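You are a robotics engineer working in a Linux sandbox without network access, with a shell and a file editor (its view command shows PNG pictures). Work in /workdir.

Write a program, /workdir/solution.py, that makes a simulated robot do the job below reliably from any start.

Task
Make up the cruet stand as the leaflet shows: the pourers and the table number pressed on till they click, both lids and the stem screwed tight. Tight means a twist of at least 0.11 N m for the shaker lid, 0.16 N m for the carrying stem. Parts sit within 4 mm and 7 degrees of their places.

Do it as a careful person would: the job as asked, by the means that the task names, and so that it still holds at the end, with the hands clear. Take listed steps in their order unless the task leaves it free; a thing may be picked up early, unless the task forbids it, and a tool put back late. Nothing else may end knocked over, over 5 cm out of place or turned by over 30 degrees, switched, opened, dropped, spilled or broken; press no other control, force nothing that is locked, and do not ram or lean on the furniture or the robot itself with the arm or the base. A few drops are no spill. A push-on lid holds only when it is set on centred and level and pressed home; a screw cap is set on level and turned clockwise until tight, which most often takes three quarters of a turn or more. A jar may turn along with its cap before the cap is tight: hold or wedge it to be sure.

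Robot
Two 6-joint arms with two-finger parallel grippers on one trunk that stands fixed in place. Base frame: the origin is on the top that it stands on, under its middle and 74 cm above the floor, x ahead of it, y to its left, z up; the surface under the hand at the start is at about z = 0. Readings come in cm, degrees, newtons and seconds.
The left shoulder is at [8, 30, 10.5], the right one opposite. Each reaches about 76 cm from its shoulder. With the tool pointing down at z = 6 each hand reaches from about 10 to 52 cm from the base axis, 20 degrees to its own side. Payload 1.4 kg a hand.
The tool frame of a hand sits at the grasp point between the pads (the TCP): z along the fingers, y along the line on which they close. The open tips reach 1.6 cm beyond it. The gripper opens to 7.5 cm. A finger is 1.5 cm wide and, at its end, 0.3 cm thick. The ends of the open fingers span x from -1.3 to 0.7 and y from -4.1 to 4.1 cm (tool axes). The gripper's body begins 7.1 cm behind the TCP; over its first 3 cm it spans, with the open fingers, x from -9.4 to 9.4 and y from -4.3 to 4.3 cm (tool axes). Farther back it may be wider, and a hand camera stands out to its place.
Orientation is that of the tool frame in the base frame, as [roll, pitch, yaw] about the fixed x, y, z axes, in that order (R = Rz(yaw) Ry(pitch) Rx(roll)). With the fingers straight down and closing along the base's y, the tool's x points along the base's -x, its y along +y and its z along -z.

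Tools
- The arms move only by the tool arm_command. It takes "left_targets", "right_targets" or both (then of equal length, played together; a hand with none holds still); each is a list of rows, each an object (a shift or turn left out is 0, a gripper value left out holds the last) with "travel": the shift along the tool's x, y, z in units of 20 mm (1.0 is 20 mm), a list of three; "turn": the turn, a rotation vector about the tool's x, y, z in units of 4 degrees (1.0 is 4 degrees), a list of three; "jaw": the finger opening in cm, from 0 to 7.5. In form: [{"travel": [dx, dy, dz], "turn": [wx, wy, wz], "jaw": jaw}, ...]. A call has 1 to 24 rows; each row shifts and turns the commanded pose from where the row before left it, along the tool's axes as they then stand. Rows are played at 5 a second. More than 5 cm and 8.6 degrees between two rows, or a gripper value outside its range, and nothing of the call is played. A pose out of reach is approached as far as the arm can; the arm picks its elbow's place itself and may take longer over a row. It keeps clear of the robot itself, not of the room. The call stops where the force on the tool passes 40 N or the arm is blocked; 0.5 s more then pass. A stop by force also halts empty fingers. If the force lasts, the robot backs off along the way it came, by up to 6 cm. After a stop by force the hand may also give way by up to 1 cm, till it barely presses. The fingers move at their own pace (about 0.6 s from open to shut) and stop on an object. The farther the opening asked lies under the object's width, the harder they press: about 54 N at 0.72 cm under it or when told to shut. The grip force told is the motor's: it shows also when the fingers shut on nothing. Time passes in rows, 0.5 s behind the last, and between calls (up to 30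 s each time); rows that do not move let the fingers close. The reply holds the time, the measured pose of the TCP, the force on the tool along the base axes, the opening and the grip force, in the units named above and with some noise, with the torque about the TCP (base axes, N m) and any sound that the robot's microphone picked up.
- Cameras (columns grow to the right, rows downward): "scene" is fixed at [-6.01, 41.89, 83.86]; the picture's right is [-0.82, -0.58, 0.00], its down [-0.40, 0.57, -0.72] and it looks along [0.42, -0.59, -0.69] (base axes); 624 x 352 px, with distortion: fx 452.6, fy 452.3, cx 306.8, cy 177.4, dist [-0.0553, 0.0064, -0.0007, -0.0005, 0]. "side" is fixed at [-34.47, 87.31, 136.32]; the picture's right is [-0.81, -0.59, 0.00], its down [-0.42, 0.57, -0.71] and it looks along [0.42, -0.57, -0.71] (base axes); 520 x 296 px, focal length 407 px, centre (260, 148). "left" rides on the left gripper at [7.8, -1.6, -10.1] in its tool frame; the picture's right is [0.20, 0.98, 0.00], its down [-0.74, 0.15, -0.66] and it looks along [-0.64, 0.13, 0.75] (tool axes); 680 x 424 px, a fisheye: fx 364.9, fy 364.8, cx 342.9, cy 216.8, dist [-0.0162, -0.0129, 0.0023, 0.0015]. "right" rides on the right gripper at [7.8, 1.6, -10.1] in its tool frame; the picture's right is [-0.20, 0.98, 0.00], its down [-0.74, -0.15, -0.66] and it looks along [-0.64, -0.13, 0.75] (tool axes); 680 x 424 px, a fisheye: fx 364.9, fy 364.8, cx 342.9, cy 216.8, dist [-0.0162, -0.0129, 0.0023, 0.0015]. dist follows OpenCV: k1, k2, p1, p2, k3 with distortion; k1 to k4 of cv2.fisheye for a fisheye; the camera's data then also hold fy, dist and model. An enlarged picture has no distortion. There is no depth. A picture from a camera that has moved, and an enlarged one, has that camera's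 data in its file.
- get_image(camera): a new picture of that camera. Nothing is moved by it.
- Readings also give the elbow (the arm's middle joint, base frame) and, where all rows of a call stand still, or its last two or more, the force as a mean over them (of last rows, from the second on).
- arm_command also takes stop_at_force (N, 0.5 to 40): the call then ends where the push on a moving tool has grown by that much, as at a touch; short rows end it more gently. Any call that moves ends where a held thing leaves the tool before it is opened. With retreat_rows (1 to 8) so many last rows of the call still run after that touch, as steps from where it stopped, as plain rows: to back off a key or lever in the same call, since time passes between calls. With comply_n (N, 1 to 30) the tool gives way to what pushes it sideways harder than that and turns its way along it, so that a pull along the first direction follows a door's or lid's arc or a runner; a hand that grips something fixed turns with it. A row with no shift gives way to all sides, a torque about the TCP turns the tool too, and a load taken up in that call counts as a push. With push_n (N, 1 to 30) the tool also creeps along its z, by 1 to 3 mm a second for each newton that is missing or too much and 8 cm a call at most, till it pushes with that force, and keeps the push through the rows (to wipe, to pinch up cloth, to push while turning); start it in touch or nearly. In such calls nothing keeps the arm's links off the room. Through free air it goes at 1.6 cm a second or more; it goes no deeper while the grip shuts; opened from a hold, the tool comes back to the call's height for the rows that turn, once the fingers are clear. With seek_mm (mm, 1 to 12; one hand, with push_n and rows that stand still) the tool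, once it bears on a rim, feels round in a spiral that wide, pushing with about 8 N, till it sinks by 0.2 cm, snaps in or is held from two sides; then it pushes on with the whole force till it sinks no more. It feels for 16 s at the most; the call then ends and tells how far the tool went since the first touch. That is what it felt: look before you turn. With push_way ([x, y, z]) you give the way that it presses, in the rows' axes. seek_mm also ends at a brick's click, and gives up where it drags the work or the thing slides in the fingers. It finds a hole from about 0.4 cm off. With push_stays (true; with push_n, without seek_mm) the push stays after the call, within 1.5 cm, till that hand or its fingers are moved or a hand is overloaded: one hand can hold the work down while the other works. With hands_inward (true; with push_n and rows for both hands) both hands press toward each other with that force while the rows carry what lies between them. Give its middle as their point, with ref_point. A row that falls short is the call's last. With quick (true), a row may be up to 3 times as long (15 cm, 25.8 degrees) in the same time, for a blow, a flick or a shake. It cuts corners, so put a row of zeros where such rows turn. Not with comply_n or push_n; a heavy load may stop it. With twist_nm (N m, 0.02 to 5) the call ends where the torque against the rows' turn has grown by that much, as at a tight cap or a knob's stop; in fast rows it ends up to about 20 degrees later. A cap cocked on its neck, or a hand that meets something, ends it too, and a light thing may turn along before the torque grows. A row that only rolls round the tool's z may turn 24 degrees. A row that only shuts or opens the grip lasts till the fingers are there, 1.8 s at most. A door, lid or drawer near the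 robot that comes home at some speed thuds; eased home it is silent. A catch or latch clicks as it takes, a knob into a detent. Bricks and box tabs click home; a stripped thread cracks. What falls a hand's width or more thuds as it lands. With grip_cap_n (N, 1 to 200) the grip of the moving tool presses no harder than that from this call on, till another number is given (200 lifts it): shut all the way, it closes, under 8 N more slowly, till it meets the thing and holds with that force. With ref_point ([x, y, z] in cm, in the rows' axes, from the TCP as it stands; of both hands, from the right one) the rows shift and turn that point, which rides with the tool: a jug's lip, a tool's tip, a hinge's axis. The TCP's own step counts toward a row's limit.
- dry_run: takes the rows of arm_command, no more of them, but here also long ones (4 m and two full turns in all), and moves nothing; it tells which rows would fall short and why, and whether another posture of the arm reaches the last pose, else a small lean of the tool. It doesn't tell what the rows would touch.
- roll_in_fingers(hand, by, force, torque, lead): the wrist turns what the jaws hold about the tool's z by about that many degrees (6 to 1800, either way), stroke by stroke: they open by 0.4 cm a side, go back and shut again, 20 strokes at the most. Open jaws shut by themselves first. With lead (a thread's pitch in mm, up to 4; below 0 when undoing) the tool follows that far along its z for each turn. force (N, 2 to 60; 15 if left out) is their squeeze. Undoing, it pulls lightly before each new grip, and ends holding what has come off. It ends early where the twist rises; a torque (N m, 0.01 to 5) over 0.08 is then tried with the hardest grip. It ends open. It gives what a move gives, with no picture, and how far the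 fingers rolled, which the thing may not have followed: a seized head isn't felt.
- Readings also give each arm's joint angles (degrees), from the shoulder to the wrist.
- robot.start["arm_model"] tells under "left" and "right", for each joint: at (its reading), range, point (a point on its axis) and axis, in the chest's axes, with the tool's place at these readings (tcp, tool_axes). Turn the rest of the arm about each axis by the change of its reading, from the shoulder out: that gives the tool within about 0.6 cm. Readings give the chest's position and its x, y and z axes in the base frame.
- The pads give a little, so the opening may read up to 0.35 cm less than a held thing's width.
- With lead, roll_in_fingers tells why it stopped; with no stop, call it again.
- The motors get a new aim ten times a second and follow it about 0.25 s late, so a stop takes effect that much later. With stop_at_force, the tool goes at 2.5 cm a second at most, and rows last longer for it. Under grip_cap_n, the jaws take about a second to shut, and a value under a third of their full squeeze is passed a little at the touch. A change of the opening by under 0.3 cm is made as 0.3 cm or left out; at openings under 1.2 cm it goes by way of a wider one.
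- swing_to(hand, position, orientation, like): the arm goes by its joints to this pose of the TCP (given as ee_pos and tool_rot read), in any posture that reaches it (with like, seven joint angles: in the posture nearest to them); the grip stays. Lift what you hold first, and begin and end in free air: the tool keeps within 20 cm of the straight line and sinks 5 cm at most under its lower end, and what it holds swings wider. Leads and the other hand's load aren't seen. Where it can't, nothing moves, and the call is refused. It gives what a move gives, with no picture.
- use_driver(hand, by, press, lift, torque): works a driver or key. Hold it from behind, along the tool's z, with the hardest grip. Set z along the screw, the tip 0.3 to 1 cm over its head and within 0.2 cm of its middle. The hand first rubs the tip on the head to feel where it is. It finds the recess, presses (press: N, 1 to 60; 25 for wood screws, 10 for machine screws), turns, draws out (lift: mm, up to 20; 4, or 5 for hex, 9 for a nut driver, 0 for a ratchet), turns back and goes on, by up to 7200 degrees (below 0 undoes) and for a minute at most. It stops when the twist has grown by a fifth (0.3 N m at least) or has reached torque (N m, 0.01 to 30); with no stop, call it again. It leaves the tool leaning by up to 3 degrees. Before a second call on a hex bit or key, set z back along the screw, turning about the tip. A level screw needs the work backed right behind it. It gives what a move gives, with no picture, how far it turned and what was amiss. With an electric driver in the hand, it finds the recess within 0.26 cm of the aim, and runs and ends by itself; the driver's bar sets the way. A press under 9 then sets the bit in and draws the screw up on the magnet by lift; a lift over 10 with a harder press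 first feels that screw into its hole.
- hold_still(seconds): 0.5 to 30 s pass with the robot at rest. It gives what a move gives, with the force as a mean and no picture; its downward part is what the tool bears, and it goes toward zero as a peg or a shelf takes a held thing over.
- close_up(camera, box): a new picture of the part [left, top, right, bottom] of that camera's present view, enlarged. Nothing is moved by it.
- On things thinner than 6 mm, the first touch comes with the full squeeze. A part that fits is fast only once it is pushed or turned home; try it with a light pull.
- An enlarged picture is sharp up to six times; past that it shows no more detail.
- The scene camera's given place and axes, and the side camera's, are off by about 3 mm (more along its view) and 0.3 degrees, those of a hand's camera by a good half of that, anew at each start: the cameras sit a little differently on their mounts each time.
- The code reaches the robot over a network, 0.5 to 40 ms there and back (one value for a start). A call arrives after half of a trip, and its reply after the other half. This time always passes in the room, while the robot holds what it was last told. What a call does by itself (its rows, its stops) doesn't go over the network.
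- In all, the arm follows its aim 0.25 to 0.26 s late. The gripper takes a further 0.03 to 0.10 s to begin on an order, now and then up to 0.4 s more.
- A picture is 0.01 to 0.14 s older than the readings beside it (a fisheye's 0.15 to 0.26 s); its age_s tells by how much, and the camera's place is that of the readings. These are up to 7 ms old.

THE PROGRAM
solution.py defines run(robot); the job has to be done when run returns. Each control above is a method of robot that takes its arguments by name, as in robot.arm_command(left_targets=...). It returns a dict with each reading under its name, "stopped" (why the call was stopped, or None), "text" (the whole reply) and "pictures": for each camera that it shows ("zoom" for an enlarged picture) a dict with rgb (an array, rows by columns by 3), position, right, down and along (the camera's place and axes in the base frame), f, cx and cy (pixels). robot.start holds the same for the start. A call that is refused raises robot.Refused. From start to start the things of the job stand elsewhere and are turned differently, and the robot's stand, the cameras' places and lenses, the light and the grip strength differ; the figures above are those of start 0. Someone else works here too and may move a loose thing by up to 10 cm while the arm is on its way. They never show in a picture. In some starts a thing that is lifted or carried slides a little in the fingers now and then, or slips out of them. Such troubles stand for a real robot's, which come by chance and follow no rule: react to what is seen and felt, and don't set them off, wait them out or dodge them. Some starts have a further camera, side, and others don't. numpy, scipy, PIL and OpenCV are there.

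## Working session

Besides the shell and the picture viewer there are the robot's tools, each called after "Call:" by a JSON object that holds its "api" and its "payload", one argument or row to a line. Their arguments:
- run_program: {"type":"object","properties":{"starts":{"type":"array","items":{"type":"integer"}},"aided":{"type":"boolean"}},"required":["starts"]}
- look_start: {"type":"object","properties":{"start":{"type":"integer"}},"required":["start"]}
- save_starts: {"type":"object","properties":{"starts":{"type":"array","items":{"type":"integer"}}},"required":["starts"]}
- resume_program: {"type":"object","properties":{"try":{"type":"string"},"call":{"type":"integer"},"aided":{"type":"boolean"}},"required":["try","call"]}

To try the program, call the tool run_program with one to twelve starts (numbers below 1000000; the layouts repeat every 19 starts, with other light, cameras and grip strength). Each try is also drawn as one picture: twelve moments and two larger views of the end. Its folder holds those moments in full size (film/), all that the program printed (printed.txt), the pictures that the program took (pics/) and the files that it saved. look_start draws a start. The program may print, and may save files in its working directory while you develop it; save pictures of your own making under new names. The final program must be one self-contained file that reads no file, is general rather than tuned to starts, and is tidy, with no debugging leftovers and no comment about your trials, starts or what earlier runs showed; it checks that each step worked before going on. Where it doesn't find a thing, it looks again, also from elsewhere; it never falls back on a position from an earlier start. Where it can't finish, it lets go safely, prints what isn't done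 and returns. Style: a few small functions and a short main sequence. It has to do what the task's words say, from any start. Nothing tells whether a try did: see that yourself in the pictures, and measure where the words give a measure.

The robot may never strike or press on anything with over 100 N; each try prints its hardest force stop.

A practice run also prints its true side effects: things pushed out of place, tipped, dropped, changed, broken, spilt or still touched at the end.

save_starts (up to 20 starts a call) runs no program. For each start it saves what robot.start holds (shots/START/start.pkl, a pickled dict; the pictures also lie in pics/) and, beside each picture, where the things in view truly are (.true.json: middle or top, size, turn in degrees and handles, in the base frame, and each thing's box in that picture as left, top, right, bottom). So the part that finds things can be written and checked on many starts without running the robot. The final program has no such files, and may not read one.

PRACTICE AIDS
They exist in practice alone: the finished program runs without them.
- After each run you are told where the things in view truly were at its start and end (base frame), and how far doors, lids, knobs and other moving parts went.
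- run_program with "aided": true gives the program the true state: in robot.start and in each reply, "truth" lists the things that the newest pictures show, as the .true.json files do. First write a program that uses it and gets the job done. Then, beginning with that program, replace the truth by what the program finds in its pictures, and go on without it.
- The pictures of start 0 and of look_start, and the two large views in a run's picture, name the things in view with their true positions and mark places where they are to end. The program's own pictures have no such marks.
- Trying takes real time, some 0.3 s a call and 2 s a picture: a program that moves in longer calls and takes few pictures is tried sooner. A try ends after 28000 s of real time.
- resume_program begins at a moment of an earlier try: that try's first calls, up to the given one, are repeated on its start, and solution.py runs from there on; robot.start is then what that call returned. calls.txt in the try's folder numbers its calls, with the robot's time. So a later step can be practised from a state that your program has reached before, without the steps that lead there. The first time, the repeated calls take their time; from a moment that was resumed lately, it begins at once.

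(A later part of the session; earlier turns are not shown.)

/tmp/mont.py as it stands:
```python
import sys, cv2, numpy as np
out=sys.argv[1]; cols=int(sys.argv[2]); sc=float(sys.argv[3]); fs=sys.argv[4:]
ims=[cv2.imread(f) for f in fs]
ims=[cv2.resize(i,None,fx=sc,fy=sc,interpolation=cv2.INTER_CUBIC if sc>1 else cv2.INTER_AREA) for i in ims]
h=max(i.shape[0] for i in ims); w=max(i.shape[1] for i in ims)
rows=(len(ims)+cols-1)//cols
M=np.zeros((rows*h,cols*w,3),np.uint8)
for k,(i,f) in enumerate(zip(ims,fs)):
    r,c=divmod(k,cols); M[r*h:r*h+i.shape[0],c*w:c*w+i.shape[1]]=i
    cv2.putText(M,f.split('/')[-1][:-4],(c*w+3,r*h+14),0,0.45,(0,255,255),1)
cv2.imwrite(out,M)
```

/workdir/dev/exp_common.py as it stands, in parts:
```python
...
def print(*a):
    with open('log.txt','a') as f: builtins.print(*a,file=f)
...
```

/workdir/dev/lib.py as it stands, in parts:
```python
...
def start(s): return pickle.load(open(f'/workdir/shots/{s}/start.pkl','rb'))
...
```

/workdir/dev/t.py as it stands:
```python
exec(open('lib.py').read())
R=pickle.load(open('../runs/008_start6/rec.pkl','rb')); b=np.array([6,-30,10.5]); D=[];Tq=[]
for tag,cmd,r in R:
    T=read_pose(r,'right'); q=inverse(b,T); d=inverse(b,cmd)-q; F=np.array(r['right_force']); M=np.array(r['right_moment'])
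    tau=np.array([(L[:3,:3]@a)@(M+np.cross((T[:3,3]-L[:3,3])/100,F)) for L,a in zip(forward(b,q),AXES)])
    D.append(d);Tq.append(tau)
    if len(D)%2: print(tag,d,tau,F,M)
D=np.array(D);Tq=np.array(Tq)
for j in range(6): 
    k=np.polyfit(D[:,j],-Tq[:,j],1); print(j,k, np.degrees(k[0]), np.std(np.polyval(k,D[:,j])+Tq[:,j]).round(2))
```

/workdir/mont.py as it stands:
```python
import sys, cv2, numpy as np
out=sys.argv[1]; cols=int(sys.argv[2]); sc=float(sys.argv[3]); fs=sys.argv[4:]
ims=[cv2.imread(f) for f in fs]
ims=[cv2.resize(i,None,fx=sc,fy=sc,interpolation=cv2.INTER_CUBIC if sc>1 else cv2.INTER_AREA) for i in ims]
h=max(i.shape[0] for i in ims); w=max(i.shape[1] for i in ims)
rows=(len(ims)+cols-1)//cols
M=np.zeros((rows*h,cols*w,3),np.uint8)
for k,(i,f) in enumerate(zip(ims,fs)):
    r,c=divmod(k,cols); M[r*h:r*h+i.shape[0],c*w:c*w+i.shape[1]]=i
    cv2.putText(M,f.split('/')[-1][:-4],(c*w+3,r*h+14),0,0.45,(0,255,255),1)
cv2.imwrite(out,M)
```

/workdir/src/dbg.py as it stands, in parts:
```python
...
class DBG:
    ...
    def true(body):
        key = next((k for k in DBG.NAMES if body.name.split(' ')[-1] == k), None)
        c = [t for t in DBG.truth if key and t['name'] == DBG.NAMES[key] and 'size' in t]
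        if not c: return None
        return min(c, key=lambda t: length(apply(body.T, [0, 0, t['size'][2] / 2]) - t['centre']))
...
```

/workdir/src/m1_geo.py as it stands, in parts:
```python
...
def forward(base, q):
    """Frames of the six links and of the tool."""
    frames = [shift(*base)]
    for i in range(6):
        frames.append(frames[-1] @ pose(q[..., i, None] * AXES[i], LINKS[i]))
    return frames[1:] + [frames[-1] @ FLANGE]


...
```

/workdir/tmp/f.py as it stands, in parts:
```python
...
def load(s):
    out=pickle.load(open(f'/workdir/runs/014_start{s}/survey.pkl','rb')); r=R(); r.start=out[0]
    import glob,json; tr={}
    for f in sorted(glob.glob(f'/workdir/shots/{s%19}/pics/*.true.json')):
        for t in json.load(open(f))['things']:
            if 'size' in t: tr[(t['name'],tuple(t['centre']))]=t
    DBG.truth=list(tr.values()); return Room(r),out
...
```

```bash
cd /workdir; cat src/m6_find.py src/m7_hands.py src/dbg.py src/x_truth.py src/x1.py src/x2.py
```

```text
# ---------------------------------------------------------------- finding things

AREA = np.array([[12, -72], [70, 48]])
View = namedtuple('View', 'picture back hands balls')


def keep(room, camera, picture):
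    """A picture with where it was taken from and where the robot was in it."""
    bodies, placed, others, balls = room.stage(camera, picture)
    fingers = [pair for body, pair in zip(bodies, placed) if body not in room.things]
    return View(picture, inv(room.view(camera, picture)), fingers + others, balls)


def resting(shape, lean):
    """A thing at rest with that tilt, on the floor and centred over the origin, and its radius there."""
    corners = apply(spin(Y, lean), shape.mesh.quads[:, 0])
    size = np.ptp(corners, axis=0) * [.5, .5, 0]
    return shift(*-corners.min(0) - size) @ spin(Y, lean), length(size)


def floor(room, places):
    """The places, raised on to whatever level floor is there."""
    places = np.c_[places[:, :2], np.zeros(len(places))]
    for height in .4, .9:
        for thing in room.things:
            if not thing.shape.grip:
                places[thing.distance(places * [1, 1, 0] + (height - .1) * Z) < 0, 2] = height
    return places


def match(scenes, mesh, poses, gap, exact=False):
    """How well a mesh shows, where nothing known explains or hides it, at each of some poses that are much alike."""
    total, weight, count = np.zeros(len(poses)), .5, 80 if exact else 24
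    for (picture, back, *_), (depth, colour) in scenes:
        placed = back @ poses
        T = placed[len(poses) // 2]
        if not np.any((placed[:, 2, 3] > 5) & picture.inside(picture.project(placed[:, :3, 3]), -40)):
            continue
        points, _, normals, colours, weights = picture.outline(mesh, T, exact and picture.render([(mesh, T)]))
        if weights.sum() < 4:
            continue
        some = np.searchsorted(np.cumsum(weights), (np.arange(count) + .5) / count * weights.sum())
        Q = points[some] @ np.swapaxes(placed[:, :3, :3], 1, 2) + placed[:, None, :3, 3]
        uv, normals, colours = picture.project(Q), normals[some], colours[some]
        pixels = max(gap * picture.focal[0] / length(T[:3, 3]), 1.5)
        inner, outer = picture.pixel(uv - pixels * normals), picture.pixel(uv + pixels * normals)
        shown = picture.inside(uv, 3) & (np.minimum(depth[inner], depth[outer]) > length(Q) - 1.5)
        fresh = (colour[inner] != colours) & ((colour[inner] == colour[outer]) | BACKDROPS[colour[inner]] & BACKDROPS[colour[outer]])
        votes = picture.contrast(uv, normals, colours, pixels)
        votes -= .5 * np.abs(picture.contrast(uv, normals[:, ::-1] * [1, -1], colours, pixels))
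        share = min(weights.sum() / 40, 1) ** .5 * shown.mean(1)
        total += share * np.mean(shown * fresh * votes, 1)
        weight += share
    return total / weight


def scan(room, scenes, shape, tilts, centre, half, least_turn):
    """The best score and pose of a resting thing on a square grid."""
    best = [(-1, shift(*centre))]
    for lean in tilts:
        rest, radius = resting(shape, lean)
        step, turns = .45 + radius / 20, 360 if lean % 180 else shape.turns
        side = np.arange(-half, half + step / 2, step)
        places = floor(room, centre + np.array(list(itertools.product(side, side)))) * [1, 1, bool(shape.grip)]
        free = cdist(places, [arm.base for arm in room.arms]).min(1) < 62 + radius / 2
        for thing in room.things:
            free &= thing.distance(places + (.6 + rest[2, 3]) * Z) > .3
        for yaw in np.arange(0, turns or 1, max(np.degrees(1.5 * step / radius), least_turn)) if free.any() else ():
            poses = frame(np.eye(3), places[free]) @ spin(Z, yaw) @ rest
            scores = match(scenes, shape.mesh, poses, .7 * step)
            best.append((scores.max(), poses[scores.argmax()]))
    return max(best, key=score)


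def score(guess):
    return guess[0]


def middle(shape, T):
    corners = shape.mesh.quads[:, 0]
    return apply(T, (corners.min(0) + corners.max(0)) / 2)


def polish(scenes, shape, T):
    """The best score and pose close to a pose."""
    rng, radius = np.random.default_rng(0), resting(shape, 0)[1]
    step, lying = .45 + radius / 20, 60 < tilt(T) < 120
    turn = np.degrees(step / max(radius, 3)) * (lying or shape.turns > 0)
    for scale in .7, .4, .2:
        steps = rng.normal(size=(121, 6)) * [6 * lying, 6 * lying, turn, step, step, .3 * lying] * scale
        steps[60] = 0
        centre = shift(*middle(shape, T))
        poses = nudge(centre, steps) @ inv(centre) @ T
        scores = match(scenes, shape.mesh, poses, .2 + .5 * step * scale, True)
        T = poses[scores.argmax()]
    return scores.max(), T


def spot(room, views, shape, tilts, area=AREA):
    """How well, and at which pose, a thing shows best in the views."""
    scenes = [(view, view.picture.render([(thing.shape.mesh, view.back @ thing.T) for thing in room.things] + view.hands,
                                         view.balls)) for view in views]
    half = 5 if shape.grip else 8
    tiles = itertools.product(*map(np.arange, area[0] + half, area[1] + half / 2, [2 * half] * 2))
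    guesses = sorted([scan(room, scenes, shape, tilts, centre, half, 90 if shape.grip else 0) for centre in tiles], key=score)
    guesses = [scan(room, scenes, shape, [lean], middle(shape, T)[:2], 1.5, 0) for _, T in guesses[-6:] for lean in tilts]
    guesses = [polish(scenes, shape, T) for _, T in sorted(guesses, key=score)[-6:]]
    DBG.best = sorted(guesses, key=score)[::-1]  # dbg
    return max(guesses, key=score)


# ---------------------------------------------------------------- picking and placing

Seat = namedtuple('Seat', 'on local depth')


def seat_pose(seat, height=0.0):
    return seat.on.T @ seat.local @ shift(z=height)


def nearest(part, T, local, like):
    """Of the tool poses that hold a part at pose T, however it is turned about its axis, the one most like another."""
    yaws = part.shape.grip.yaws
    tools = T @ spin(Z, np.arange(360) if len(yaws) > 2 else yaws) @ local
    return tools[np.sum(tools[:, :3, :3] * like[:3, :3], (1, 2)).argmax()]


def picking(room, arm, part, T):
    """Tool poses, by lean and yaw, to take a part that is at pose T, and their cost."""
    tools = T @ grasps(part, T=T)
    return tools, effort(room, arm, coming(tools), opening(part)) + effort(room, arm, rising(tools), opening(part), [part])


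def placing(room, arm, part, T, sweep=0):
    """Tool poses, by lean and yaw, to set a part down at pose T and turn it on, and their cost."""
    tools = T @ grasps(part, T=T)
    cost = effort(room, arm, rising(tools), opening(part), [part]) + effort(room, arm, coming(tools), opening(part), [part])
    if sweep:
        turned = T @ spin(Z, np.linspace(0, -sweep, 4)) @ inv(T) @ tools[..., None, :, :]
        cost += effort(room, arm, turned, opening(part), [part])
    return tools, cost


Plan = namedtuple('Plan', 'cost arm lean pick place')


def plan_move(room, part, T, sweep=0, only=None):
    """The best hand and grasp to take a part from where it is to pose T."""
    plans = []
    for arm in room.arms:
        (picks, first), (places, second) = picking(room, arm, part, part.T), placing(room, arm, part, T, sweep)
        for k, lean in enumerate(LEANS):
            cost = first[k].min() + second[k].min() + (abs(lean - 20) / 60 if only is None else abs(lean - only))
            plans.append(Plan(cost, arm, lean, picks[k, first[k].argmin()], places[k, second[k].argmin()]))
    return min(plans, key=lambda plan: plan.cost)


def watch(room, arm, at, half=8):
    """Look at a point with the working hand, the other hand and the fixed cameras. Gives the best share found of each body."""
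    looks = [room.look(arm.camera), room.look(room.other(arm).camera, at, half), room.look(room.fixed[0], at, half)]
    return {body: max(look.get(body, 0) for look in looks) for look in looks for body in look}


def close_on(room, arm, part, lean, like):
    """Bring the open hand round a part, looking on the way."""
    def aim():
        return nearest(part, part.T, grasps(part, lean)[0, 0], like)

    arm.grip(opening(part))
    travel(room, arm, coming(aim(), [6])[0])
    room.look(arm.camera)
    for _ in range(3):
        arm.settle(coming(aim(), [3])[0], way_in(aim()))
        room.look(arm.camera)
        DBG.log('  hover', part.name, DBG.err(part), 'miss', change(arm.T, coming(aim(), [3])[0]), 'sd', np.sqrt(np.diag(part.doubt(arm))))  # dbg
        if length(change(arm.T, coming(aim(), [3])[0])[3:]) < .25:
            break
    arm.line(aim())


def take(room, arm, part):
    """Shut the fingers on a part and lift it."""
    grip = part.shape.grip
    arm.grip(0)
    DBG.log('  gripped', part.name, arm.jaw, arm.reply[arm.name + '_grasp_force'], DBG.err(part))  # dbg
    if abs(arm.jaw - grip.width + .15) > .45:
        raise Trouble(f'the fingers missed the {part.name}')
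    part.attach(arm)
    arm.held = part
    part.loosen((2, 2, 0), .15)
    part.constrain(arm, lambda T: np.r_[apply(T, grip.height * Z)[1], T[1, 2]], (.04, .015))
    arm.drift(3)
    arm.line(shift(z=3.5) @ arm.T)


def align(room, arm, part, seat, like, busy=()):
    """Hold a part just over its seat."""
    def aim(height):
        return nearest(part, seat_pose(seat, seat.depth + height), inv(part.local), like)

    travel(room, arm, aim(2.5))
    helper = room.other(arm)
    travel(room, helper, viewpoint(room, helper, seat_pose(seat, seat.depth + 1)[:3, 3], [arm.T, aim(0), *busy]), False)
    room.look(helper.camera)
    part.loosen((1.5, 1.5, 0), .1)
    watch(room, arm, seat_pose(seat, seat.depth + 2)[:3, 3])
    for _ in range(4):
        arm.settle(aim(.7), -Z)
        watch(room, arm, seat_pose(seat, seat.depth + 1)[:3, 3])
        off = inv(seat_pose(seat, seat.depth)) @ part.T
        DBG.log('  align', part.name, DBG.err(part), '|', DBG.err(seat.on), 'off', off[:3, 3], 'tilt %.1f' % tilt(off), 'sd', np.sqrt(np.diag(part.doubt(seat.on))))  # dbg
        if length(off[:2, 3]) < .08 and tilt(off) < 1.5:
            break


def let_go(room, arm, part, seat):
    """Open the fingers and draw the hand back from a part that is on its seat."""
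    arm.grip(opening(part))
    arm.held = None
    part.attach(seat.on)
    part.loosen((2, 2, 0), .25)
    arm.line(coming(arm.T, [5])[0], pace=1)


import builtins, pickle, time
np.set_printoptions(precision=2, suppress=True, linewidth=200)
class DBG:
    truth = []; n = 0; keep = True; dump = False; last = {}; t = 0; calls = 0; pics = []
    NAMES = {'stand': 'cruet stand base', 'oil': 'small oil cruet', 'vinegar': 'small vinegar cruet', 'salt': 'glazed salt shaker', 'pepper': 'glazed pepper shaker',
             'holder': 'toothpick holder', 'pourer': 'cruet pourer', 'lid': 'shaker lid', 'stem': 'carrying stem', 'number': 'table number', 'tray': 'cruet tray'}
    @staticmethod
    def log(*a):
        with open('log.txt', 'a') as f: builtins.print(f'[{DBG.calls}|{DBG.t:.0f}]', *a, file=f)
    @staticmethod
    def true(body):
        key = next((k for k in DBG.NAMES if body.name.split(' ')[-1] == k), None)
        c = [t for t in DBG.truth if key and t['name'] == DBG.NAMES[key] and 'size' in t]
        if not c: return None
        return min(c, key=lambda t: length(apply(body.T, [0, 0, t['size'][2] / 2]) - t['centre']))
    @staticmethod
    def err(body):
        t = DBG.true(body)
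        return '' if t is None else '%s tilt %.0f/%s' % (np.round(apply(body.T, [0, 0, t['size'][2] / 2]) - t['centre'], 2), tilt(body.T), t['tilt'])
    @staticmethod
    def looked(room, camera, p, bodies, found, seen, u):
        DBG.n += 1
        DBG.log('look', DBG.n, camera.name, '|u|=%.1f' % length(u), ' '.join('%s:%.2f/%d' % (b.name.replace(' ', '_') or 'f', f, s) for b, f, s in zip(bodies, found, seen) if s > 3))
        if DBG.keep:
            b, placed, others, balls = room.stage(camera, p)
            R = p.render(placed + others, balls)
            if DBG.dump: pickle.dump(({**p.__dict__, 'rgb': p.rgb.astype(np.uint8), 'tints': None}, [(x.name, T) for x, (_, T) in zip(b, placed)], [T for _, T in others], balls), open('d%03d.pkl' % DBG.n, 'wb'))
            im = (255 * (p.rgb[:, :, ::-1] / 255) ** .7).astype(np.uint8).copy()
            for m, T in placed:
                for x in p.outline(m, T, R)[1]: cv2.circle(im, tuple(np.rint(x * 16).astype(int).tolist()), 11, (255, 255, 0), -1, cv2.LINE_AA, 4)
            cv2.imwrite('v%03d_%s.jpg' % (DBG.n, camera.name), im, [1, 88])
    @staticmethod
    def wrap(robot):
        class W:
            def __getattr__(s, k):
                f = getattr(robot, k)
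                if not callable(f) or k == 'Refused': return f
                def g(**kw):
                    r = f(**kw); DBG.calls += 1
                    if r.get('truth'): DBG.truth = r['truth']
                    DBG.t = r.get('time', DBG.t)
                    if k not in ('get_image', 'close_up'):
                        extra = {a: v for a, v in r.items() if not a.startswith(('left_', 'right_', 'chest')) and a not in ('text', 'truth', 'pictures', 'time') and v is not None and 'joints allow' not in a and not a.startswith(('stops so', 'stopped in'))}
                        opts = {a: v for a, v in kw.items() if not a.endswith('targets') and a != 'push_way'}
                        if extra or set(opts) - {'grip_cap_n'}:
                            h = 'left' if 'left_targets' in kw else 'right'
                            DBG.log('  call', h[0], opts, 'pos', r.get(h + '_ee_pos'), 'F', r.get(h + '_force'), 'M', r.get(h + '_moment'), extra)
                    return r
                return g
        DBG.truth = robot.start.get('truth', [])
        return W()


def truth_setup(room):
    tr = [t for t in DBG.truth if 'size' in t]
    P = {}
    def add(name, shape, t, turn=(0, 0, 0), at=(.3, .3, .02)):
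        T = pose((t['yaw'] + 90) * Z, np.array(t['centre']) - t['size'][2] / 2 * Z)
        b = Body(room.table, T, spread(turn, at), shape, name); room.things.append(b); P[name] = b; return b
    def named(n): return sorted([t for t in tr if t['name'] == n and t['tilt'] < 5], key=lambda t: -t['centre'][1])
    add('stand', STAND, named('cruet stand base')[0], (0, 0, 1))
    for t, n, s in zip(named('cruet tray'), ('cruet tray', 'shaker tray'), (TRAY, TRAY)): add(n, s, t, (0, 0, 1))
    for n, s in dict(oil=cruet('yellow'), vinegar=cruet('red'), salt=shaker('white'), pepper=shaker('black'), holder=HOLDER, stem=STEM).items(): add(n, s, named(DBG.NAMES[n])[0])
    for n, s in dict(pourer=POURER, lid=LID).items():
        for k, t in zip(('first ', 'second '), named(DBG.NAMES[n])): add(k + n, s, t, (1, 1, 10) if n == 'pourer' else 0)
    T = P['stand'].T @ pose(29 * Y, (17, 0, 0))
    room.things.append(Body(room.table, T, spread(1, (1, 2, .3)), LEAFLET, 'leaflet'))
    return P
def seats_of(P):
    S = {n: Seat(P['stand'], shift(*RINGS[c][:2], .9), 1.6) for n, c in dict(oil='yellow', vinegar='red', salt='white', pepper='black', holder='green').items()}
    S['stem'] = Seat(P['stand'], shift(*STUD, 1.7), .9)
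    S['first pourer'], S['second pourer'] = [Seat(P[n], shift(z=9.15), 1.45) for n in ('oil', 'vinegar')]
    S['first lid'], S['second lid'] = [Seat(P[n], shift(z=5), 1) for n in ('salt', 'pepper')]
    S['number'] = Seat(P['stem'], shift(z=13.1), 1.2)
    return S
def bring(room, part, seat, sweep=0, lean=None):
    global LEANS
    keep = LEANS
    plan = plan_move(room, part, seat_pose(seat), sweep, lean); arm = plan.arm
    DBG.log('PLAN', part.name, plan.cost, arm.name, plan.lean, heading(plan.pick[:3, 2]), heading(plan.place[:3, 2]))
    close_on(room, arm, part, plan.lean, plan.pick); take(room, arm, part); room.look(arm.camera)
    T = seat_pose(seat)
    align(room, arm, part, seat, plan.place, T @ spin(Z, np.linspace(0, -sweep, 4)) @ inv(T) @ plan.place)
    return arm
def push(arm, force, **kw):
    return dict(push_n=force, push_way=list(-arm.T[2, :3]), **kw)
def show(tag, *parts, arm=None):
    DBG.log('  ##', tag, *([arm.reply[arm.name+'_force'], arm.reply[arm.name+'_moment'], 'z %.2f' % arm.given[2,3], 'lag %.1f' % change(arm.given, arm.aim)[:3].dot(arm.given[2,:3])] if arm else []), *['%s %d %d |' % (t['centre'], t['yaw'], t['tilt']) for p in parts if (t := DBG.true(p))])

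def stroke(arm, axis, degrees, turn=4, **kw):
    return arm.line(axis @ spin(Z, -degrees) @ inv(axis) @ arm.T, pivot=axis, turn=turn, **kw)
def lower(arm, part, seat, to): return arm.line(shift(z=to - (inv(seat_pose(seat)) @ part.T)[2, 3]) @ arm.T, pace=.3, press=0)
def run(robot):
    room = Room(DBG.wrap(robot)); P = truth_setup(room); S = seats_of(P)
    which = {6: 'stem', 8: 'lid', 4: 'pourer'}[WHICH[[round(10 * t['centre'][1] + 100 * t['centre'][0]) for t in DBG.truth if t['name'] == 'table number'][0]]]
    for c in room.fixed + [a.camera for a in room.arms]: room.look(c, picture=room.lenses[c.name])
    def screwing(n, lean, sweep, presses, parts=1):
        part, seat = P[n], S[n]
        arm = bring(room, part, seat, sweep, lean); show('over', part, seat.on)
        lower(arm, part, seat, 0); show('down', part, seat.on, arm=arm)
        start = inv(seat_pose(seat)) @ arm.T; twists = [.25, .25, .4, .6, .9, 1.3]
        for k, force in enumerate(presses):
            arm.line(arm.T, pivot=part.T, press=force); show('pushed %d' % force, part, seat.on, arm=arm)
            axis = frame(np.eye(3), part.T[:3, 3]); begin = arm.T
            for j in range(parts):
                r = stroke(arm, axis, sweep / parts, 6 if len(twists) == 6 else 2, press=force, twist_nm=twists[0]); show('turned', part, seat.on, arm=arm)
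                if r['stopped']: twists.pop(0); break
            arm.line(arm.T, press=0); arm.grip(part.shape.grip.width + 1); show('open', part, seat.on, arm=arm)
            if not twists or 'crack' in r['text']: break
            stroke(arm, axis, change(begin, arm.T)[:3] @ begin[2, :3], 7.5); arm.line(seat_pose(seat) @ start); arm.grip(0)
            if abs(DBG.true(P['stand'])['yaw'] + 90) > 15: break
        let_go(room, arm, part, seat); watch(room, arm, part.T[:3, 3] + 3 * Z); show('done', part, seat.on); DBG.log(DBG.err(part))
    def simple(n):
        part, seat = P[n], S[n]
        arm = bring(room, part, seat); show('over', part, seat.on)
        lower(arm, part, seat, -.2); show('down', part, seat.on, arm=arm)
        if 'pourer' in n:
            for f in range(4, 37, 4):
                r = arm.line(arm.T, pivot=part.T, press=f); show('pushed %d' % f, part, seat.on, arm=arm)
                if 'click' in r['text']: break
        arm.line(arm.T, press=0)
        let_go(room, arm, part, seat); watch(room, arm, part.T[:3, 3] + 3 * Z); show('done', part, seat.on); DBG.log(DBG.err(part))
    if which == 'stem': screwing('stem', 20, 140, [5, 5] + [15] * 18)
    if which == 'lid': simple('salt'); screwing('first lid', 40, 120, [5, 15, 25, 25, 25, 25, 25, 25], 3)
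    if which == 'pourer': simple('oil'); simple('first pourer'); simple('vinegar'); simple('second pourer')
WHICH = {4490: 6, 4748: 8, 4836: 4}
def run(robot):
    room = Room(robot); out = [{k: v for k, v in robot.start.items()}]
    for hs in (-35, -25), (-5, 25), (-55, -45), (35, -5):
        for arm, h in zip(room.arms, hs): arm.follow([np.array([h, -10, 3, 84, 0, 0.])], pace=3.5)
        pics = {}
        for c in room.fixed[:1] + [a.camera for a in room.arms]:
            r = robot.get_image(camera=c.name); pics[c.name] = r['pictures'][c.name]
        if len(out) in (1, 4):
            for k, y in enumerate((15, -15, -45)):
                p = room.snap(room.fixed[0], np.array([38, y, 3.]), 24)
                if p: pics['zoom%d' % k] = {**p.__dict__, 'rgb': p.rgb.astype(np.uint8)}
        out.append({**r, 'pictures': pics, 'lags': [a.lag for a in room.arms]})
    pickle.dump(out, open('survey.pkl', 'wb'))
```

```bash
cd /workdir; cat tmp/f.py tmp/d.py; cat dev/mock.py; cat tmp/t.py
```

```text
import os,sys,pickle,time
for m in('m1_geo','dbg','m2_shapes','m3_see','m4_world','m5_plan','m6_find'): exec(open(f'/workdir/src/{m}.py').read())
DBG.keep=False; DBG.log=lambda *a:None
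class R: pass
def load(s):
    out=pickle.load(open(f'/workdir/runs/014_start{s}/survey.pkl','rb')); r=R(); r.start=out[0]
    import glob,json; tr={}
    for f in sorted(glob.glob(f'/workdir/shots/{s%19}/pics/*.true.json')):
        for t in json.load(open(f))['things']:
            if 'size' in t: tr[(t['name'],tuple(t['centre']))]=t
    DBG.truth=list(tr.values()); return Room(r),out
def goto(room,d,zoom=False):
    for a,l in zip(room.arms,d['lags']):
        T=Picture(d['pictures'][a.name]).given@inv(a.mount)
        a.sense({a.name+'_tool_rot':Rotation.from_matrix(T[:3,:3]).as_euler('xyz',degrees=True),a.name+'_ee_pos':T[:3,3],a.name+'_grip_width':7.5}); a.lag=l
    pics=[(c,Picture(d['pictures'][c.name])) for c in room.fixed[:1]+[a.camera for a in room.arms]]
    zs=[]
    for k,v in d['pictures'].items():
        if k.startswith('zoom'): p=Picture.__new__(Picture); p.__dict__.update(v); p.rgb=p.rgb.astype(np.float32); zs.append((room.fixed[0],p))
    return zs+pics[1:] if zoom and zs else pics
def cen(shape,T): c=shape.mesh.quads[:,0]; return apply(T,(c.min(0)+c.max(0))/2)
def miss(name,shape,T):
    c=[t for t in DBG.truth if t['name']==DBG.NAMES.get(name.split()[-1],name)]
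    return min([length(cen(shape,T)[:2]-t['centre'][:2]) for t in c]+[99]) if c else cen(shape,T)[0]

KINDS={'stand':STAND,'first tray':TRAY,'second tray':TRAY,'leaflet':LEAFLET,'oil':cruet('yellow'),'vinegar':cruet('red'),'holder':HOLDER,'number':NUMBER,'pepper':shaker('black'),'stem':STEM,'first pourer':POURER,'second pourer':POURER,'salt':shaker('glaze'),'first lid':LID,'second lid':LID}
def add(name,views):
    shape=KINDS[name]
    tilts=shape.tilts if (shape is NUMBER or shape is POURER) else shape.tilts[:1]
    t=time.time(); sc,T=spot(room,views,shape,tilts); t=time.time()-t
    b=Body(room.table,T,spread((1,1,5),(.5,.5,.1)) if shape.grip else spread((0,0,2),(1,1,.02)),shape,name); room.things.append(b)
    others=[a for a,B in DBG.best if miss(name,shape,B)>3]
    m=miss(name,shape,T)
    if shape.socket and tilt(T)<10: room.things.append(Body(room.table,T,spread(0,.3),shape.socket,'socket'))
    print('%s %.2f/%.2f m%.1f%s%s%s'%(name.replace('first ','1').replace('second ','2'),sc,max(others+[0]),m,' t%d'%tilt(T) if len(tilts)>1 else '',' %ds'%t if t>8 else '',' BAD %s'%cen(shape,T) if m>2 else ''),end='; ')
if __name__=='__main__':
  for s in map(int,sys.argv[1:]):
    print('\n==',s,end=' ');t0=time.time()
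    room,out=load(s); pics=goto(room,out[4],True); full=goto(room,out[4])[0]
    zs=[x for x in pics if x[0] in room.fixed]
    add('stand',[keep(room,*x) for x in zs])
    for n in ('first tray','second tray'): add(n,[keep(room,*full)])
    views=[]
    for c,p in zs: room.look(c,picture=p)
    views=[keep(room,*x) for x in zs]
    for stop,k in ((2,2),(3,1),(1,1),(1,2)):
        c,p=goto(room,out[stop])[k]; room.look(c,picture=p); views.append(keep(room,c,p))
    for name in list(KINDS)[3:]: add(name,views)
    print('%ds'%(time.time()-t0))
    ims=[]
    for v in views:
        p=v.picture; placed=[(b.shape.mesh,v.back@b.T) for b in room.things]; Rn=p.render(placed+v.hands,v.balls)
        im=(255*(p.rgb[:,:,::-1]/255)**.7).astype(np.uint8).copy()
        for bd,(m,T) in zip(room.things,placed):
            for x in p.outline(m,T,Rn)[1]: cv2.circle(im,tuple(np.rint(x*16).astype(int).tolist()),11,(255,255,0),-1,cv2.LINE_AA,4)
        ims.append('o%d_%d.png'%(s,len(ims))); cv2.imwrite(ims[-1],im)
exec(open('f.py').read().split("if __name__")[0])
def up(t): return pose((t['yaw']+90)*Z,np.array(t['centre'])-t['size'][2]/2*Z)
for s in (22,29):
    room,out=load(s); full=goto(room,out[4])[0]; view=keep(room,*full)
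    scenes=[(view,view.picture.render(view.hands,view.balls))]
    for t in DBG.truth:
        if t['name']=='cruet tray':
            T=up(t); print(s,T[:3,3],[match(scenes,TRAY.mesh,T[None],g,e) for g in (1,.4) for e in (False,True)], scan(room,scenes,TRAY,[0],T[:2,3]+.4,1.5,0)[0], scan(room,scenes,TRAY,[0],T[:2,3]+3,8,0)[0])
            pts,uv,n,c,w=view.picture.outline(TRAY.mesh,view.back@T); print(len(pts),w.sum(),np.unique(pts[:,2].round(2),return_counts=True))
# ideal robot for planner tests: exec after solution code
class Mock:
    class Refused(Exception): pass
    def __init__(s,n):
        s.start=pickle.load(open(f'/workdir/shots/{n}/start.pkl','rb')); s.T={h:read_pose(s.start,h) for h in('left','right')}; s.jaw=dict(left=7.5,right=7.5); s.width=0; s.rows=0
        import glob,json; out={}
        for f in sorted(glob.glob(f'/workdir/shots/{n}/pics/*.true.json')):
            for t in json.load(open(f))['things']: out[(t['name'],tuple(t['centre']))]=t
        s.start['truth']=list(out.values())
    def arm_command(s,**kw):
        r={'stopped':None,'text':''}
        for h in s.T:
            for row in kw.get(h+'_targets',[]):
                tr,tu=np.array(row.get('travel',[0,0,0]))*2,np.array(row.get('turn',[0,0,0]))*4; assert length(tr)<5 and length(tu)<8.6,(tr,tu); s.rows+=1
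                s.T[h]=s.T[h]@pose(tu,tr); s.jaw[h]=row.get('jaw',s.jaw[h]) if row.get('jaw',1) else s.jaw[h]-1.8
            r.update({h+'_ee_pos':s.T[h][:3,3],h+'_tool_rot':Rotation.from_matrix(s.T[h][:3,:3]).as_euler('xyz',degrees=True),h+'_grip_width':s.jaw[h],h+'_grasp_force':0,h+'_force':[0,0,0],h+'_moment':[0,0,0]})
        return r
exec(open('../solution.py').read()); exec(open('../dev/mock.py').read())
Room.snap=lambda *a,**k:None
import sys
_r=route
def route(room,arm,goal):
    t=time.time()
    try: p=_r(room,arm,goal); print('route',arm.name,p if p is None else len(p),'%.1fs'%(time.time()-t)); return p
    except Trouble:
        ends=np.array([arm.q,inverse(arm.base,goal)]); print(ends,'\n',[t.name for t in room.things],'\n',gaps(room,arm,ends,jaw),room.other(arm).T,room.other(arm).q); raise
t=time.time(); m=Mock(int(sys.argv[1])); run(m); print(time.time()-t,m.rows)
```

View /workdir/start0/pics/000_scene.png

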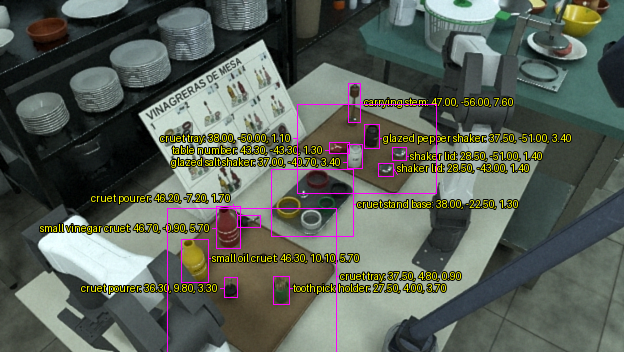

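```bash
cd /workdir/tmp; ls; python mont.py 2>/dev/null; python ../mont.py m.png 3 0.7 o22_0.png o22_1.png o22_2.png o22_3.png o22_4.png o22_5.png o22_6.png
```

```text
a.txt
b.txt
c.py
d.py
d001.pkl
d002.pkl
d003.pkl
d004.pkl
f.py
g.py
log.txt
m.png
o19_0.png
o19_1.png
o19_2.png
o19_3.png
o19_4.png
o19_5.png
o19_6.png
o22_0.png
o22_1.png
o22_2.png
o22_3.png
o22_4.png
o22_5.png
o22_6.png
o29_0.png
o29_1.png
o29_2.png
o29_3.png
o29_4.png
o29_5.png
o29_6.png
o31_0.png
o31_1.png
o31_2.png
o31_3.png
o31_4.png
o31_5.png
o31_6.png
o33_0.png
o33_1.png
o33_2.png
o33_3.png
o33_4.png
o33_5.png
o33_6.png
o34_0.png
o34_1.png
o34_2.png
o34_3.png
o34_4.png
o34_5.png
o34_6.png
o36_0.png
o36_1.png
o36_2.png
o36_3.png
o36_4.png
o36_5.png
o36_6.png
o37_0.png
o37_1.png
o37_2.png
o37_3.png
o37_4.png
o37_5.png
o37_6.png
s12.png
s13.png
s14.png
s15.png
s16.png
s17.png
s18.png
s2.png
s3.png
sweep.py
t.py
v001_scene.jpg
v002_side.jpg
v003_left.jpg
v004_right.jpg
```

View /workdir/tmp/m.png

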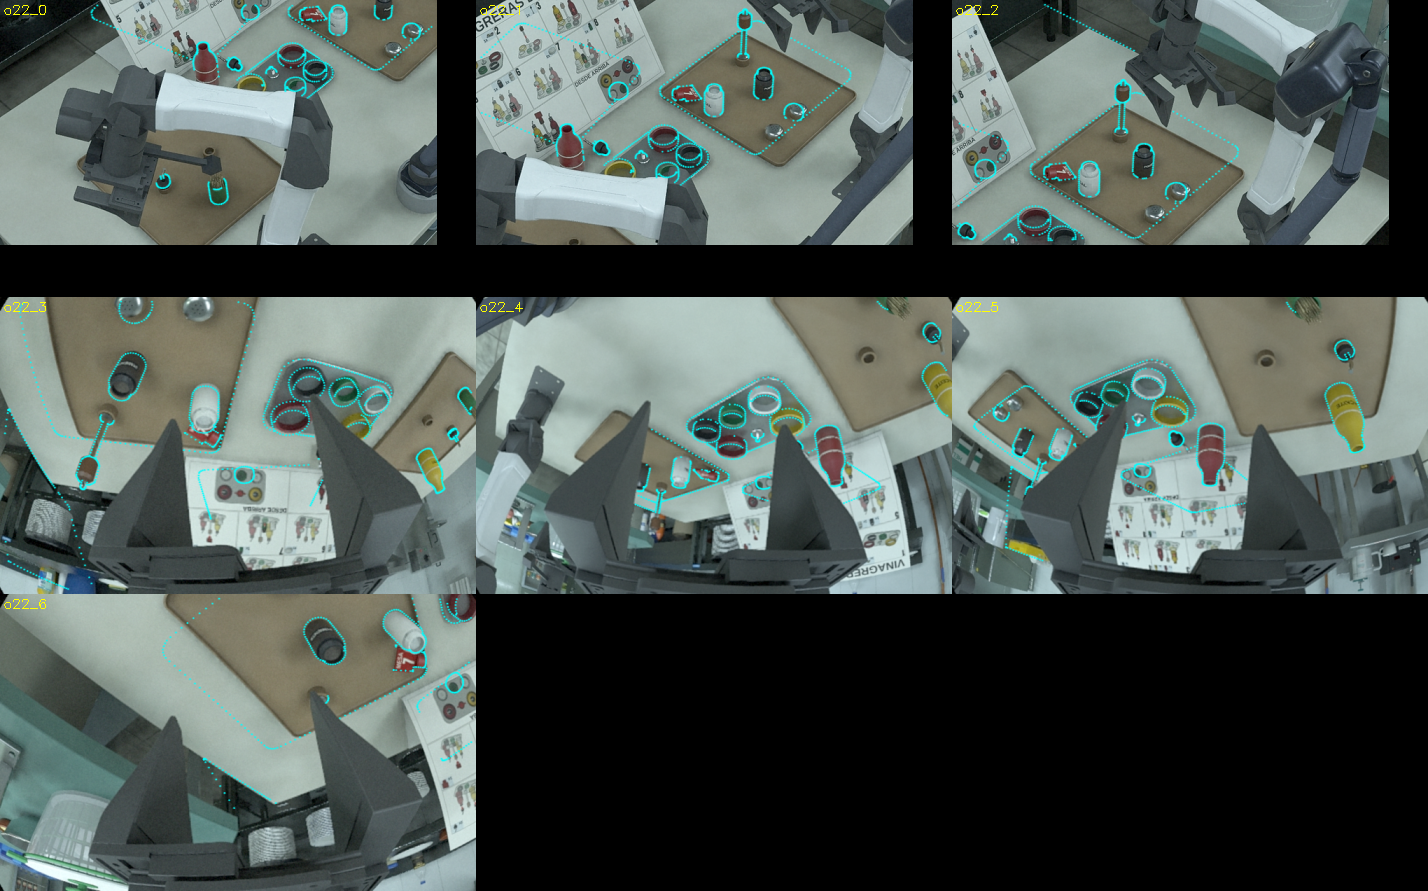

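```bash
cd /workdir/tmp; cat > g.py <<'E'
import pickle,json,glob
for m in('m1_geo',): exec(open(f'/workdir/src/{m}.py').read())
np.set_printoptions(precision=1,suppress=True,linewidth=200)
print(forward(np.array([8,30,10.5]),np.array([0,-10,3,84,0,0.]))[-1], forward(np.array([8,30,10.5]),np.array([25,-20,15,70,0,0.]))[-1][:3,2:])
for s in range(19):
    st=pickle.load(open(f'/workdir/shots/{s}/start.pkl','rb')); tr={}
    for f in sorted(glob.glob(f'/workdir/shots/{s}/pics/*.true.json')):
        for t in json.load(open(f))['things']:
            if 'size' in t: tr[(t['name'],tuple(t['centre']))]=t
    ly=[(t['name'][-6:],t['centre'][:2],t['yaw'],t['tilt']) for t in tr.values() if t['tilt']>10]
    print(s,np.round(st['left_ee_pos']),np.round(st['right_ee_pos']),np.round(st['pictures']['scene']['position']),ly)
E
python g.py; ls ../runs; grep -h "look" ../runs/013_start4/log.txt | cut -c1-200 | sed -n '1,30p'
```

```text
[[-1.   0.   0.2 30.1]
 [ 0.   1.   0.  30. ]
 [-0.2  0.  -1.  21. ]
 [ 0.   0.   0.   1. ]] [[ 0.4 28.9]
 [ 0.2 39.7]
 [-0.9 19.8]]
0 [40. 30. 11.] [ 16. -54.  12.] [-6. 42. 84.] [('pourer', [46.2, -7.2], 49.0, 90), ('number', [43.3, -43.3], 104.0, 105)]
1 [40. 30. 12.] [ 19. -63.  12.] [-27.  41. 118.] [('pourer', [49.3, -16.7], -6.0, 90), ('number', [49.4, -25.4], -137.0, 105)]
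2 [40. 30. 11.] [ 40. -30.  12.] [108.  -3. 119.] [('number', [50.6, -16.7], 6.0, 105)]
3 [39. 30. 12.] [ 40. -30.  12.] [ -3.  65. 113.] [('pourer', [50.1, 1.2], -167.0, 90), ('number', [47.0, -21.4], -23.0, 105)]
4 [40. 30. 11.] [ 19. -63.  12.] [-10.  42.  80.] [('number', [51.4, -30.4], 117.0, 105)]
5 [40. 30. 10.] [ 19. -63.  12.] [-3. 40. 86.] [('pourer', [46.0, -7.6], 162.0, 90), ('number', [46.4, -41.2], 139.0, 98)]
6 [40. 30. 11.] [ 19. -63.  12.] [-2. 33. 91.] [('number', [49.0, -41.0], -166.0, 105)]
7 [39. 30. 11.] [ 40. -30.  12.] [-27.  65.  99.] [('pourer', [49.9, -5.8], -143.0, 90), ('number', [48.8, -21.9], 160.0, 105)]
8 [40. 30. 11.] [ 19. -63.  12.] [-13.  31.  86.] [('number', [51.4, -39.2], 66.0, 92)]
9 [40. 30. 11.] [ 19. -63.  12.] [-2. 40. 85.] [('pourer', [50.9, -11.6], -74.0, 90), ('number', [51.2, -44.1], -25.0, 105)]
10 [40. 30. 12.] [ 19. -63.  12.] [-18.  41.  75.] [('pourer', [51.5, -9.1], -103.0, 85), ('number', [43.9, -37.9], 117.0, 95)]
11 [40. 30. 11.] [ 19. -63.  12.] [-13.  40.  80.] [('pourer', [49.7, -13.0], -60.0, 90), ('number', [50.5, -24.0], 154.0, 105)]
12 [40. 30. 10.] [ 19. -63.  12.] [51. 45. 85.] [('pourer', [50.6, -11.0], -120.0, 90), ('number', [47.4, -40.8], 46.0, 105)]
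13 [40. 30. 13.] [ 16. -54.  12.] [-31.  54. 110.] [('number', [49.9, -22.0], -131.0, 105)]
14 [31. 30. 12.] [ 40. -30.  12.] [ 5. 49. 82.] [('pourer', [44.7, 3.6], 139.0, 90), ('number', [45.7, -25.4], -106.0, 105)]
15 [40. 30. 11.] [ 40. -30.  12.] [128.  11.  97.] [('number', [41.6, -43.1], 116.0, 96)]
16 [40. 30. 12.] [ 40. -30.  12.] [-37.  75. 144.] [('pourer', [50.4, 4.5], -5.0, 90), ('number', [49.6, -8.1], -18.0, 105)]
17 [40. 30. 11.] [ 40. -30.  12.] [-26.  91. 137.] [('pourer', [47.5, 16.2], -95.0, 90), ('number', [48.0, -19.2], -72.0, 105)]
18 [40. 30. 11.] [ 40. -30.  12.] [151.  15. 129.] [('number', [50.9, -26.4], 50.0, 105)]
002_start1
003_start0
004_start6
004_start8
005_start11
005_start12
005_start6
006_start6
007_start6
008_start6
009_start6
010_start6
011_start6
012_start6
013_start4
013_start6
013_start8
014_start19
014_start22
014_start29
014_start31
014_start33
014_start34
014_start36
014_start37
[0|0] look 1 scene |u|=3.1 stand:0.56/136 cruet_tray:0.94/61 shaker_tray:0.93/79 oil:0.38/29 vinegar:0.78/21 salt:0.84/14 pepper:0.72/12 holder:0.70/11 stem:0.77/23 first_pourer:0.72/18 second_pourer:
[0|0] look 2 side |u|=2.5 stand:0.52/118 cruet_tray:0.94/57 shaker_tray:0.89/79 oil:0.64/12 vinegar:0.67/18 salt:0.68/12 pepper:0.70/10 holder:0.59/6 stem:0.75/21 first_pourer:0.64/15 second_pourer:0.
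[0|0] look 3 left |u|=2.9 cruet_tray:0.69/42 oil:0.52/67 first_pourer:0.66/44 f:0.82/68 f:0.60/67
[0|0] look 4 right |u|=3.4 stand:0.61/41 shaker_tray:0.67/120 salt:0.58/26 first_lid:0.39/34 second_lid:0.35/24 leaflet:0.64/32 f:0.61/66 f:0.65/66
[3|8] look 5 left |u|=4.1 stand:0.50/169 cruet_tray:0.76/62 shaker_tray:0.75/92 oil:0.39/97 vinegar:0.45/52 salt:0.62/23 pepper:0.70/13 holder:0.45/12 stem:0.61/33 first_pourer:0.12/9 second_pourer:0.
[5|11] look 6 left |u|=4.6 stand:0.47/166 cruet_tray:0.64/59 shaker_tray:0.72/88 oil:0.42/105 vinegar:0.50/46 salt:0.71/22 pepper:0.61/12 stem:0.56/35 first_pourer:0.24/21 second_pourer:0.56/51 first_
[7|14] look 7 left |u|=2.6 stand:0.49/166 cruet_tray:0.65/59 shaker_tray:0.74/85 oil:0.49/114 vinegar:0.50/44 salt:0.73/22 pepper:0.53/12 stem:0.61/35 first_pourer:0.34/29 second_pourer:0.57/52 first_
[11|20] look 8 left |u|=3.0 stand:0.50/173 cruet_tray:0.67/61 shaker_tray:0.71/86 oil:0.43/75 vinegar:0.59/25 salt:0.73/22 pepper:0.59/12 stem:0.48/36 first_pourer:0.15/19 second_pourer:0.56/54 first_
[15|32] look 9 right |u|=5.3 stand:0.41/333 cruet_tray:0.87/97 shaker_tray:0.62/31 oil:0.39/51 salt:0.71/41 holder:0.43/23 first_pourer:0.24/5 second_pourer:0.60/3 leaflet:0.74/104 f:0.56/57 f:0.33/15
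[16|32] look 10 left |u|=4.5 stand:0.57/225 cruet_tray:0.45/20 shaker_tray:0.86/94 oil:0.38/75 vinegar:0.39/60 salt:0.63/43 pepper:0.74/34 stem:0.63/53 first_lid:0.43/8 second_lid:0.52/5 leaflet:0.84/
[17|32] look 11 right |u|=4.3 stand:0.34/232 cruet_tray:0.60/54 oil:0.33/65 leaflet:0.71/25 f:0.47/67 f:0.47/12
[18|32] look 12 scene |u|=1.6 stand:0.49/285 cruet_tray:0.09/6 vinegar:0.38/27 leaflet:0.98/13
[20|37] look 13 left |u|=3.0 stand:0.45/279 cruet_tray:0.27/19 shaker_tray:0.88/78 oil:0.42/68 vinegar:0.43/51 salt:0.76/43 pepper:0.71/34 stem:0.61/51 first_lid:0.39/6 second_lid:0.64/4 leaflet:0.85/
[21|37] look 14 right |u|=3.6 stand:0.33/261 cruet_tray:0.32/29 oil:0.33/58 leaflet:0.80/21 f:0.47/72 f:0.49/12
[22|37] look 15 scene |u|=1.4 stand:0.49/277 cruet_tray:0.09/6 vinegar:0.35/30 leaflet:0.98/13
[24|40] look 16 left |u|=3.6 stand:0.51/249 cruet_tray:0.42/20 shaker_tray:0.87/84 oil:0.37/69 vinegar:0.38/52 salt:0.77/43 pepper:0.76/34 stem:0.56/53 first_lid:0.35/7 second_lid:0.46/4 leaflet:0.85/
[25|40] look 17 right |u|=3.0 stand:0.33/261 cruet_tray:0.46/39 oil:0.39/58 vinegar:0.45/8 leaflet:0.81/21 f:0.47/70 f:0.55/12
[26|40] look 18 scene |u|=1.3 stand:0.49/287 cruet_tray:0.04/6 vinegar:0.38/28 leaflet:0.98/13
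[28|44] look 19 left |u|=3.4 stand:0.49/247 cruet_tray:0.40/20 shaker_tray:0.87/87 oil:0.39/69 vinegar:0.45/52 salt:0.78/43 pepper:0.74/34 stem:0.66/53 first_lid:0.46/8 second_lid:0.46/5 leaflet:0.85/
[29|44] look 20 right |u|=3.0 stand:0.33/261 cruet_tray:0.43/39 oil:0.37/59 vinegar:0.14/4 leaflet:0.80/21 f:0.47/70 f:0.57/12
[30|44] look 21 scene |u|=1.2 stand:0.48/274 cruet_tray:0.02/6 vinegar:0.36/27 leaflet:0.98/13
[35|52] look 22 left |u|=5.3 stand:0.68/100 cruet_tray:0.55/19 shaker_tray:0.89/99 oil:0.27/78 vinegar:0.39/80 salt:0.81/41 pepper:0.78/32 stem:0.57/53 first_lid:0.54/17 second_lid:0.60/14 leaflet:0.8
[36|52] look 23 right |u|=4.6 stand:0.36/202 cruet_tray:0.60/54 oil:0.25/84 vinegar:0.43/32 leaflet:0.79/27 f:0.65/35 f:0.62/12 f:0.53/19
[37|52] look 24 scene |u|=1.1 stand:0.51/260 cruet_tray:0.03/4 shaker_tray:0.91/6 vinegar:0.32/22 leaflet:0.98/10 f:0.65/7
[43|71] look 25 right |u|=4.8 stand:0.55/70 cruet_tray:0.76/84 oil:0.52/62 vinegar:0.48/46 holder:0.50/14 first_pourer:0.60/64 second_pourer:0.53/56 leaflet:0.78/57 f:0.66/62 f:0.63/62
[45|74] look 26 right |u|=4.3 stand:0.62/35 cruet_tray:0.79/76 oil:0.37/44 vinegar:0.40/36 holder:0.32/43 first_pourer:0.55/71 second_pourer:0.58/60 leaflet:0.79/41 f:0.73/62 f:0.64/62
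[49|79] look 27 right |u|=4.1 stand:0.63/34 cruet_tray:0.82/78 oil:0.43/36 vinegar:0.41/53 holder:0.35/22 first_pourer:0.53/71 second_pourer:0.56/60 leaflet:0.82/46 f:0.71/56 f:0.55/71
[54|93] look 28 left |u|=3.5 stand:0.55/189 cruet_tray:0.85/24 shaker_tray:0.88/102 oil:0.49/47 vinegar:0.54/60 salt:0.54/21 pepper:0.67/7 stem:0.56/24 first_pourer:0.84/19 first_lid:0.57/10 second_li
[55|93] look 29 right |u|=4.5 stand:0.70/42 cruet_tray:0.80/76 shaker_tray:0.73/27 oil:0.47/67 vinegar:0.54/82 first_pourer:0.58/74 second_pourer:0.10/6 leaflet:0.65/114 f:0.74/10 f:0.82/56 f:0.50/77
[56|93] look 30 left |u|=6.5 stand:0.47/154 shaker_tray:0.66/95 oil:0.42/94 salt:0.70/63 stem:0.58/70 first_pourer:0.41/43 leaflet:0.80/45 f:0.67/28 f:0.74/21 f:0.46/72
```

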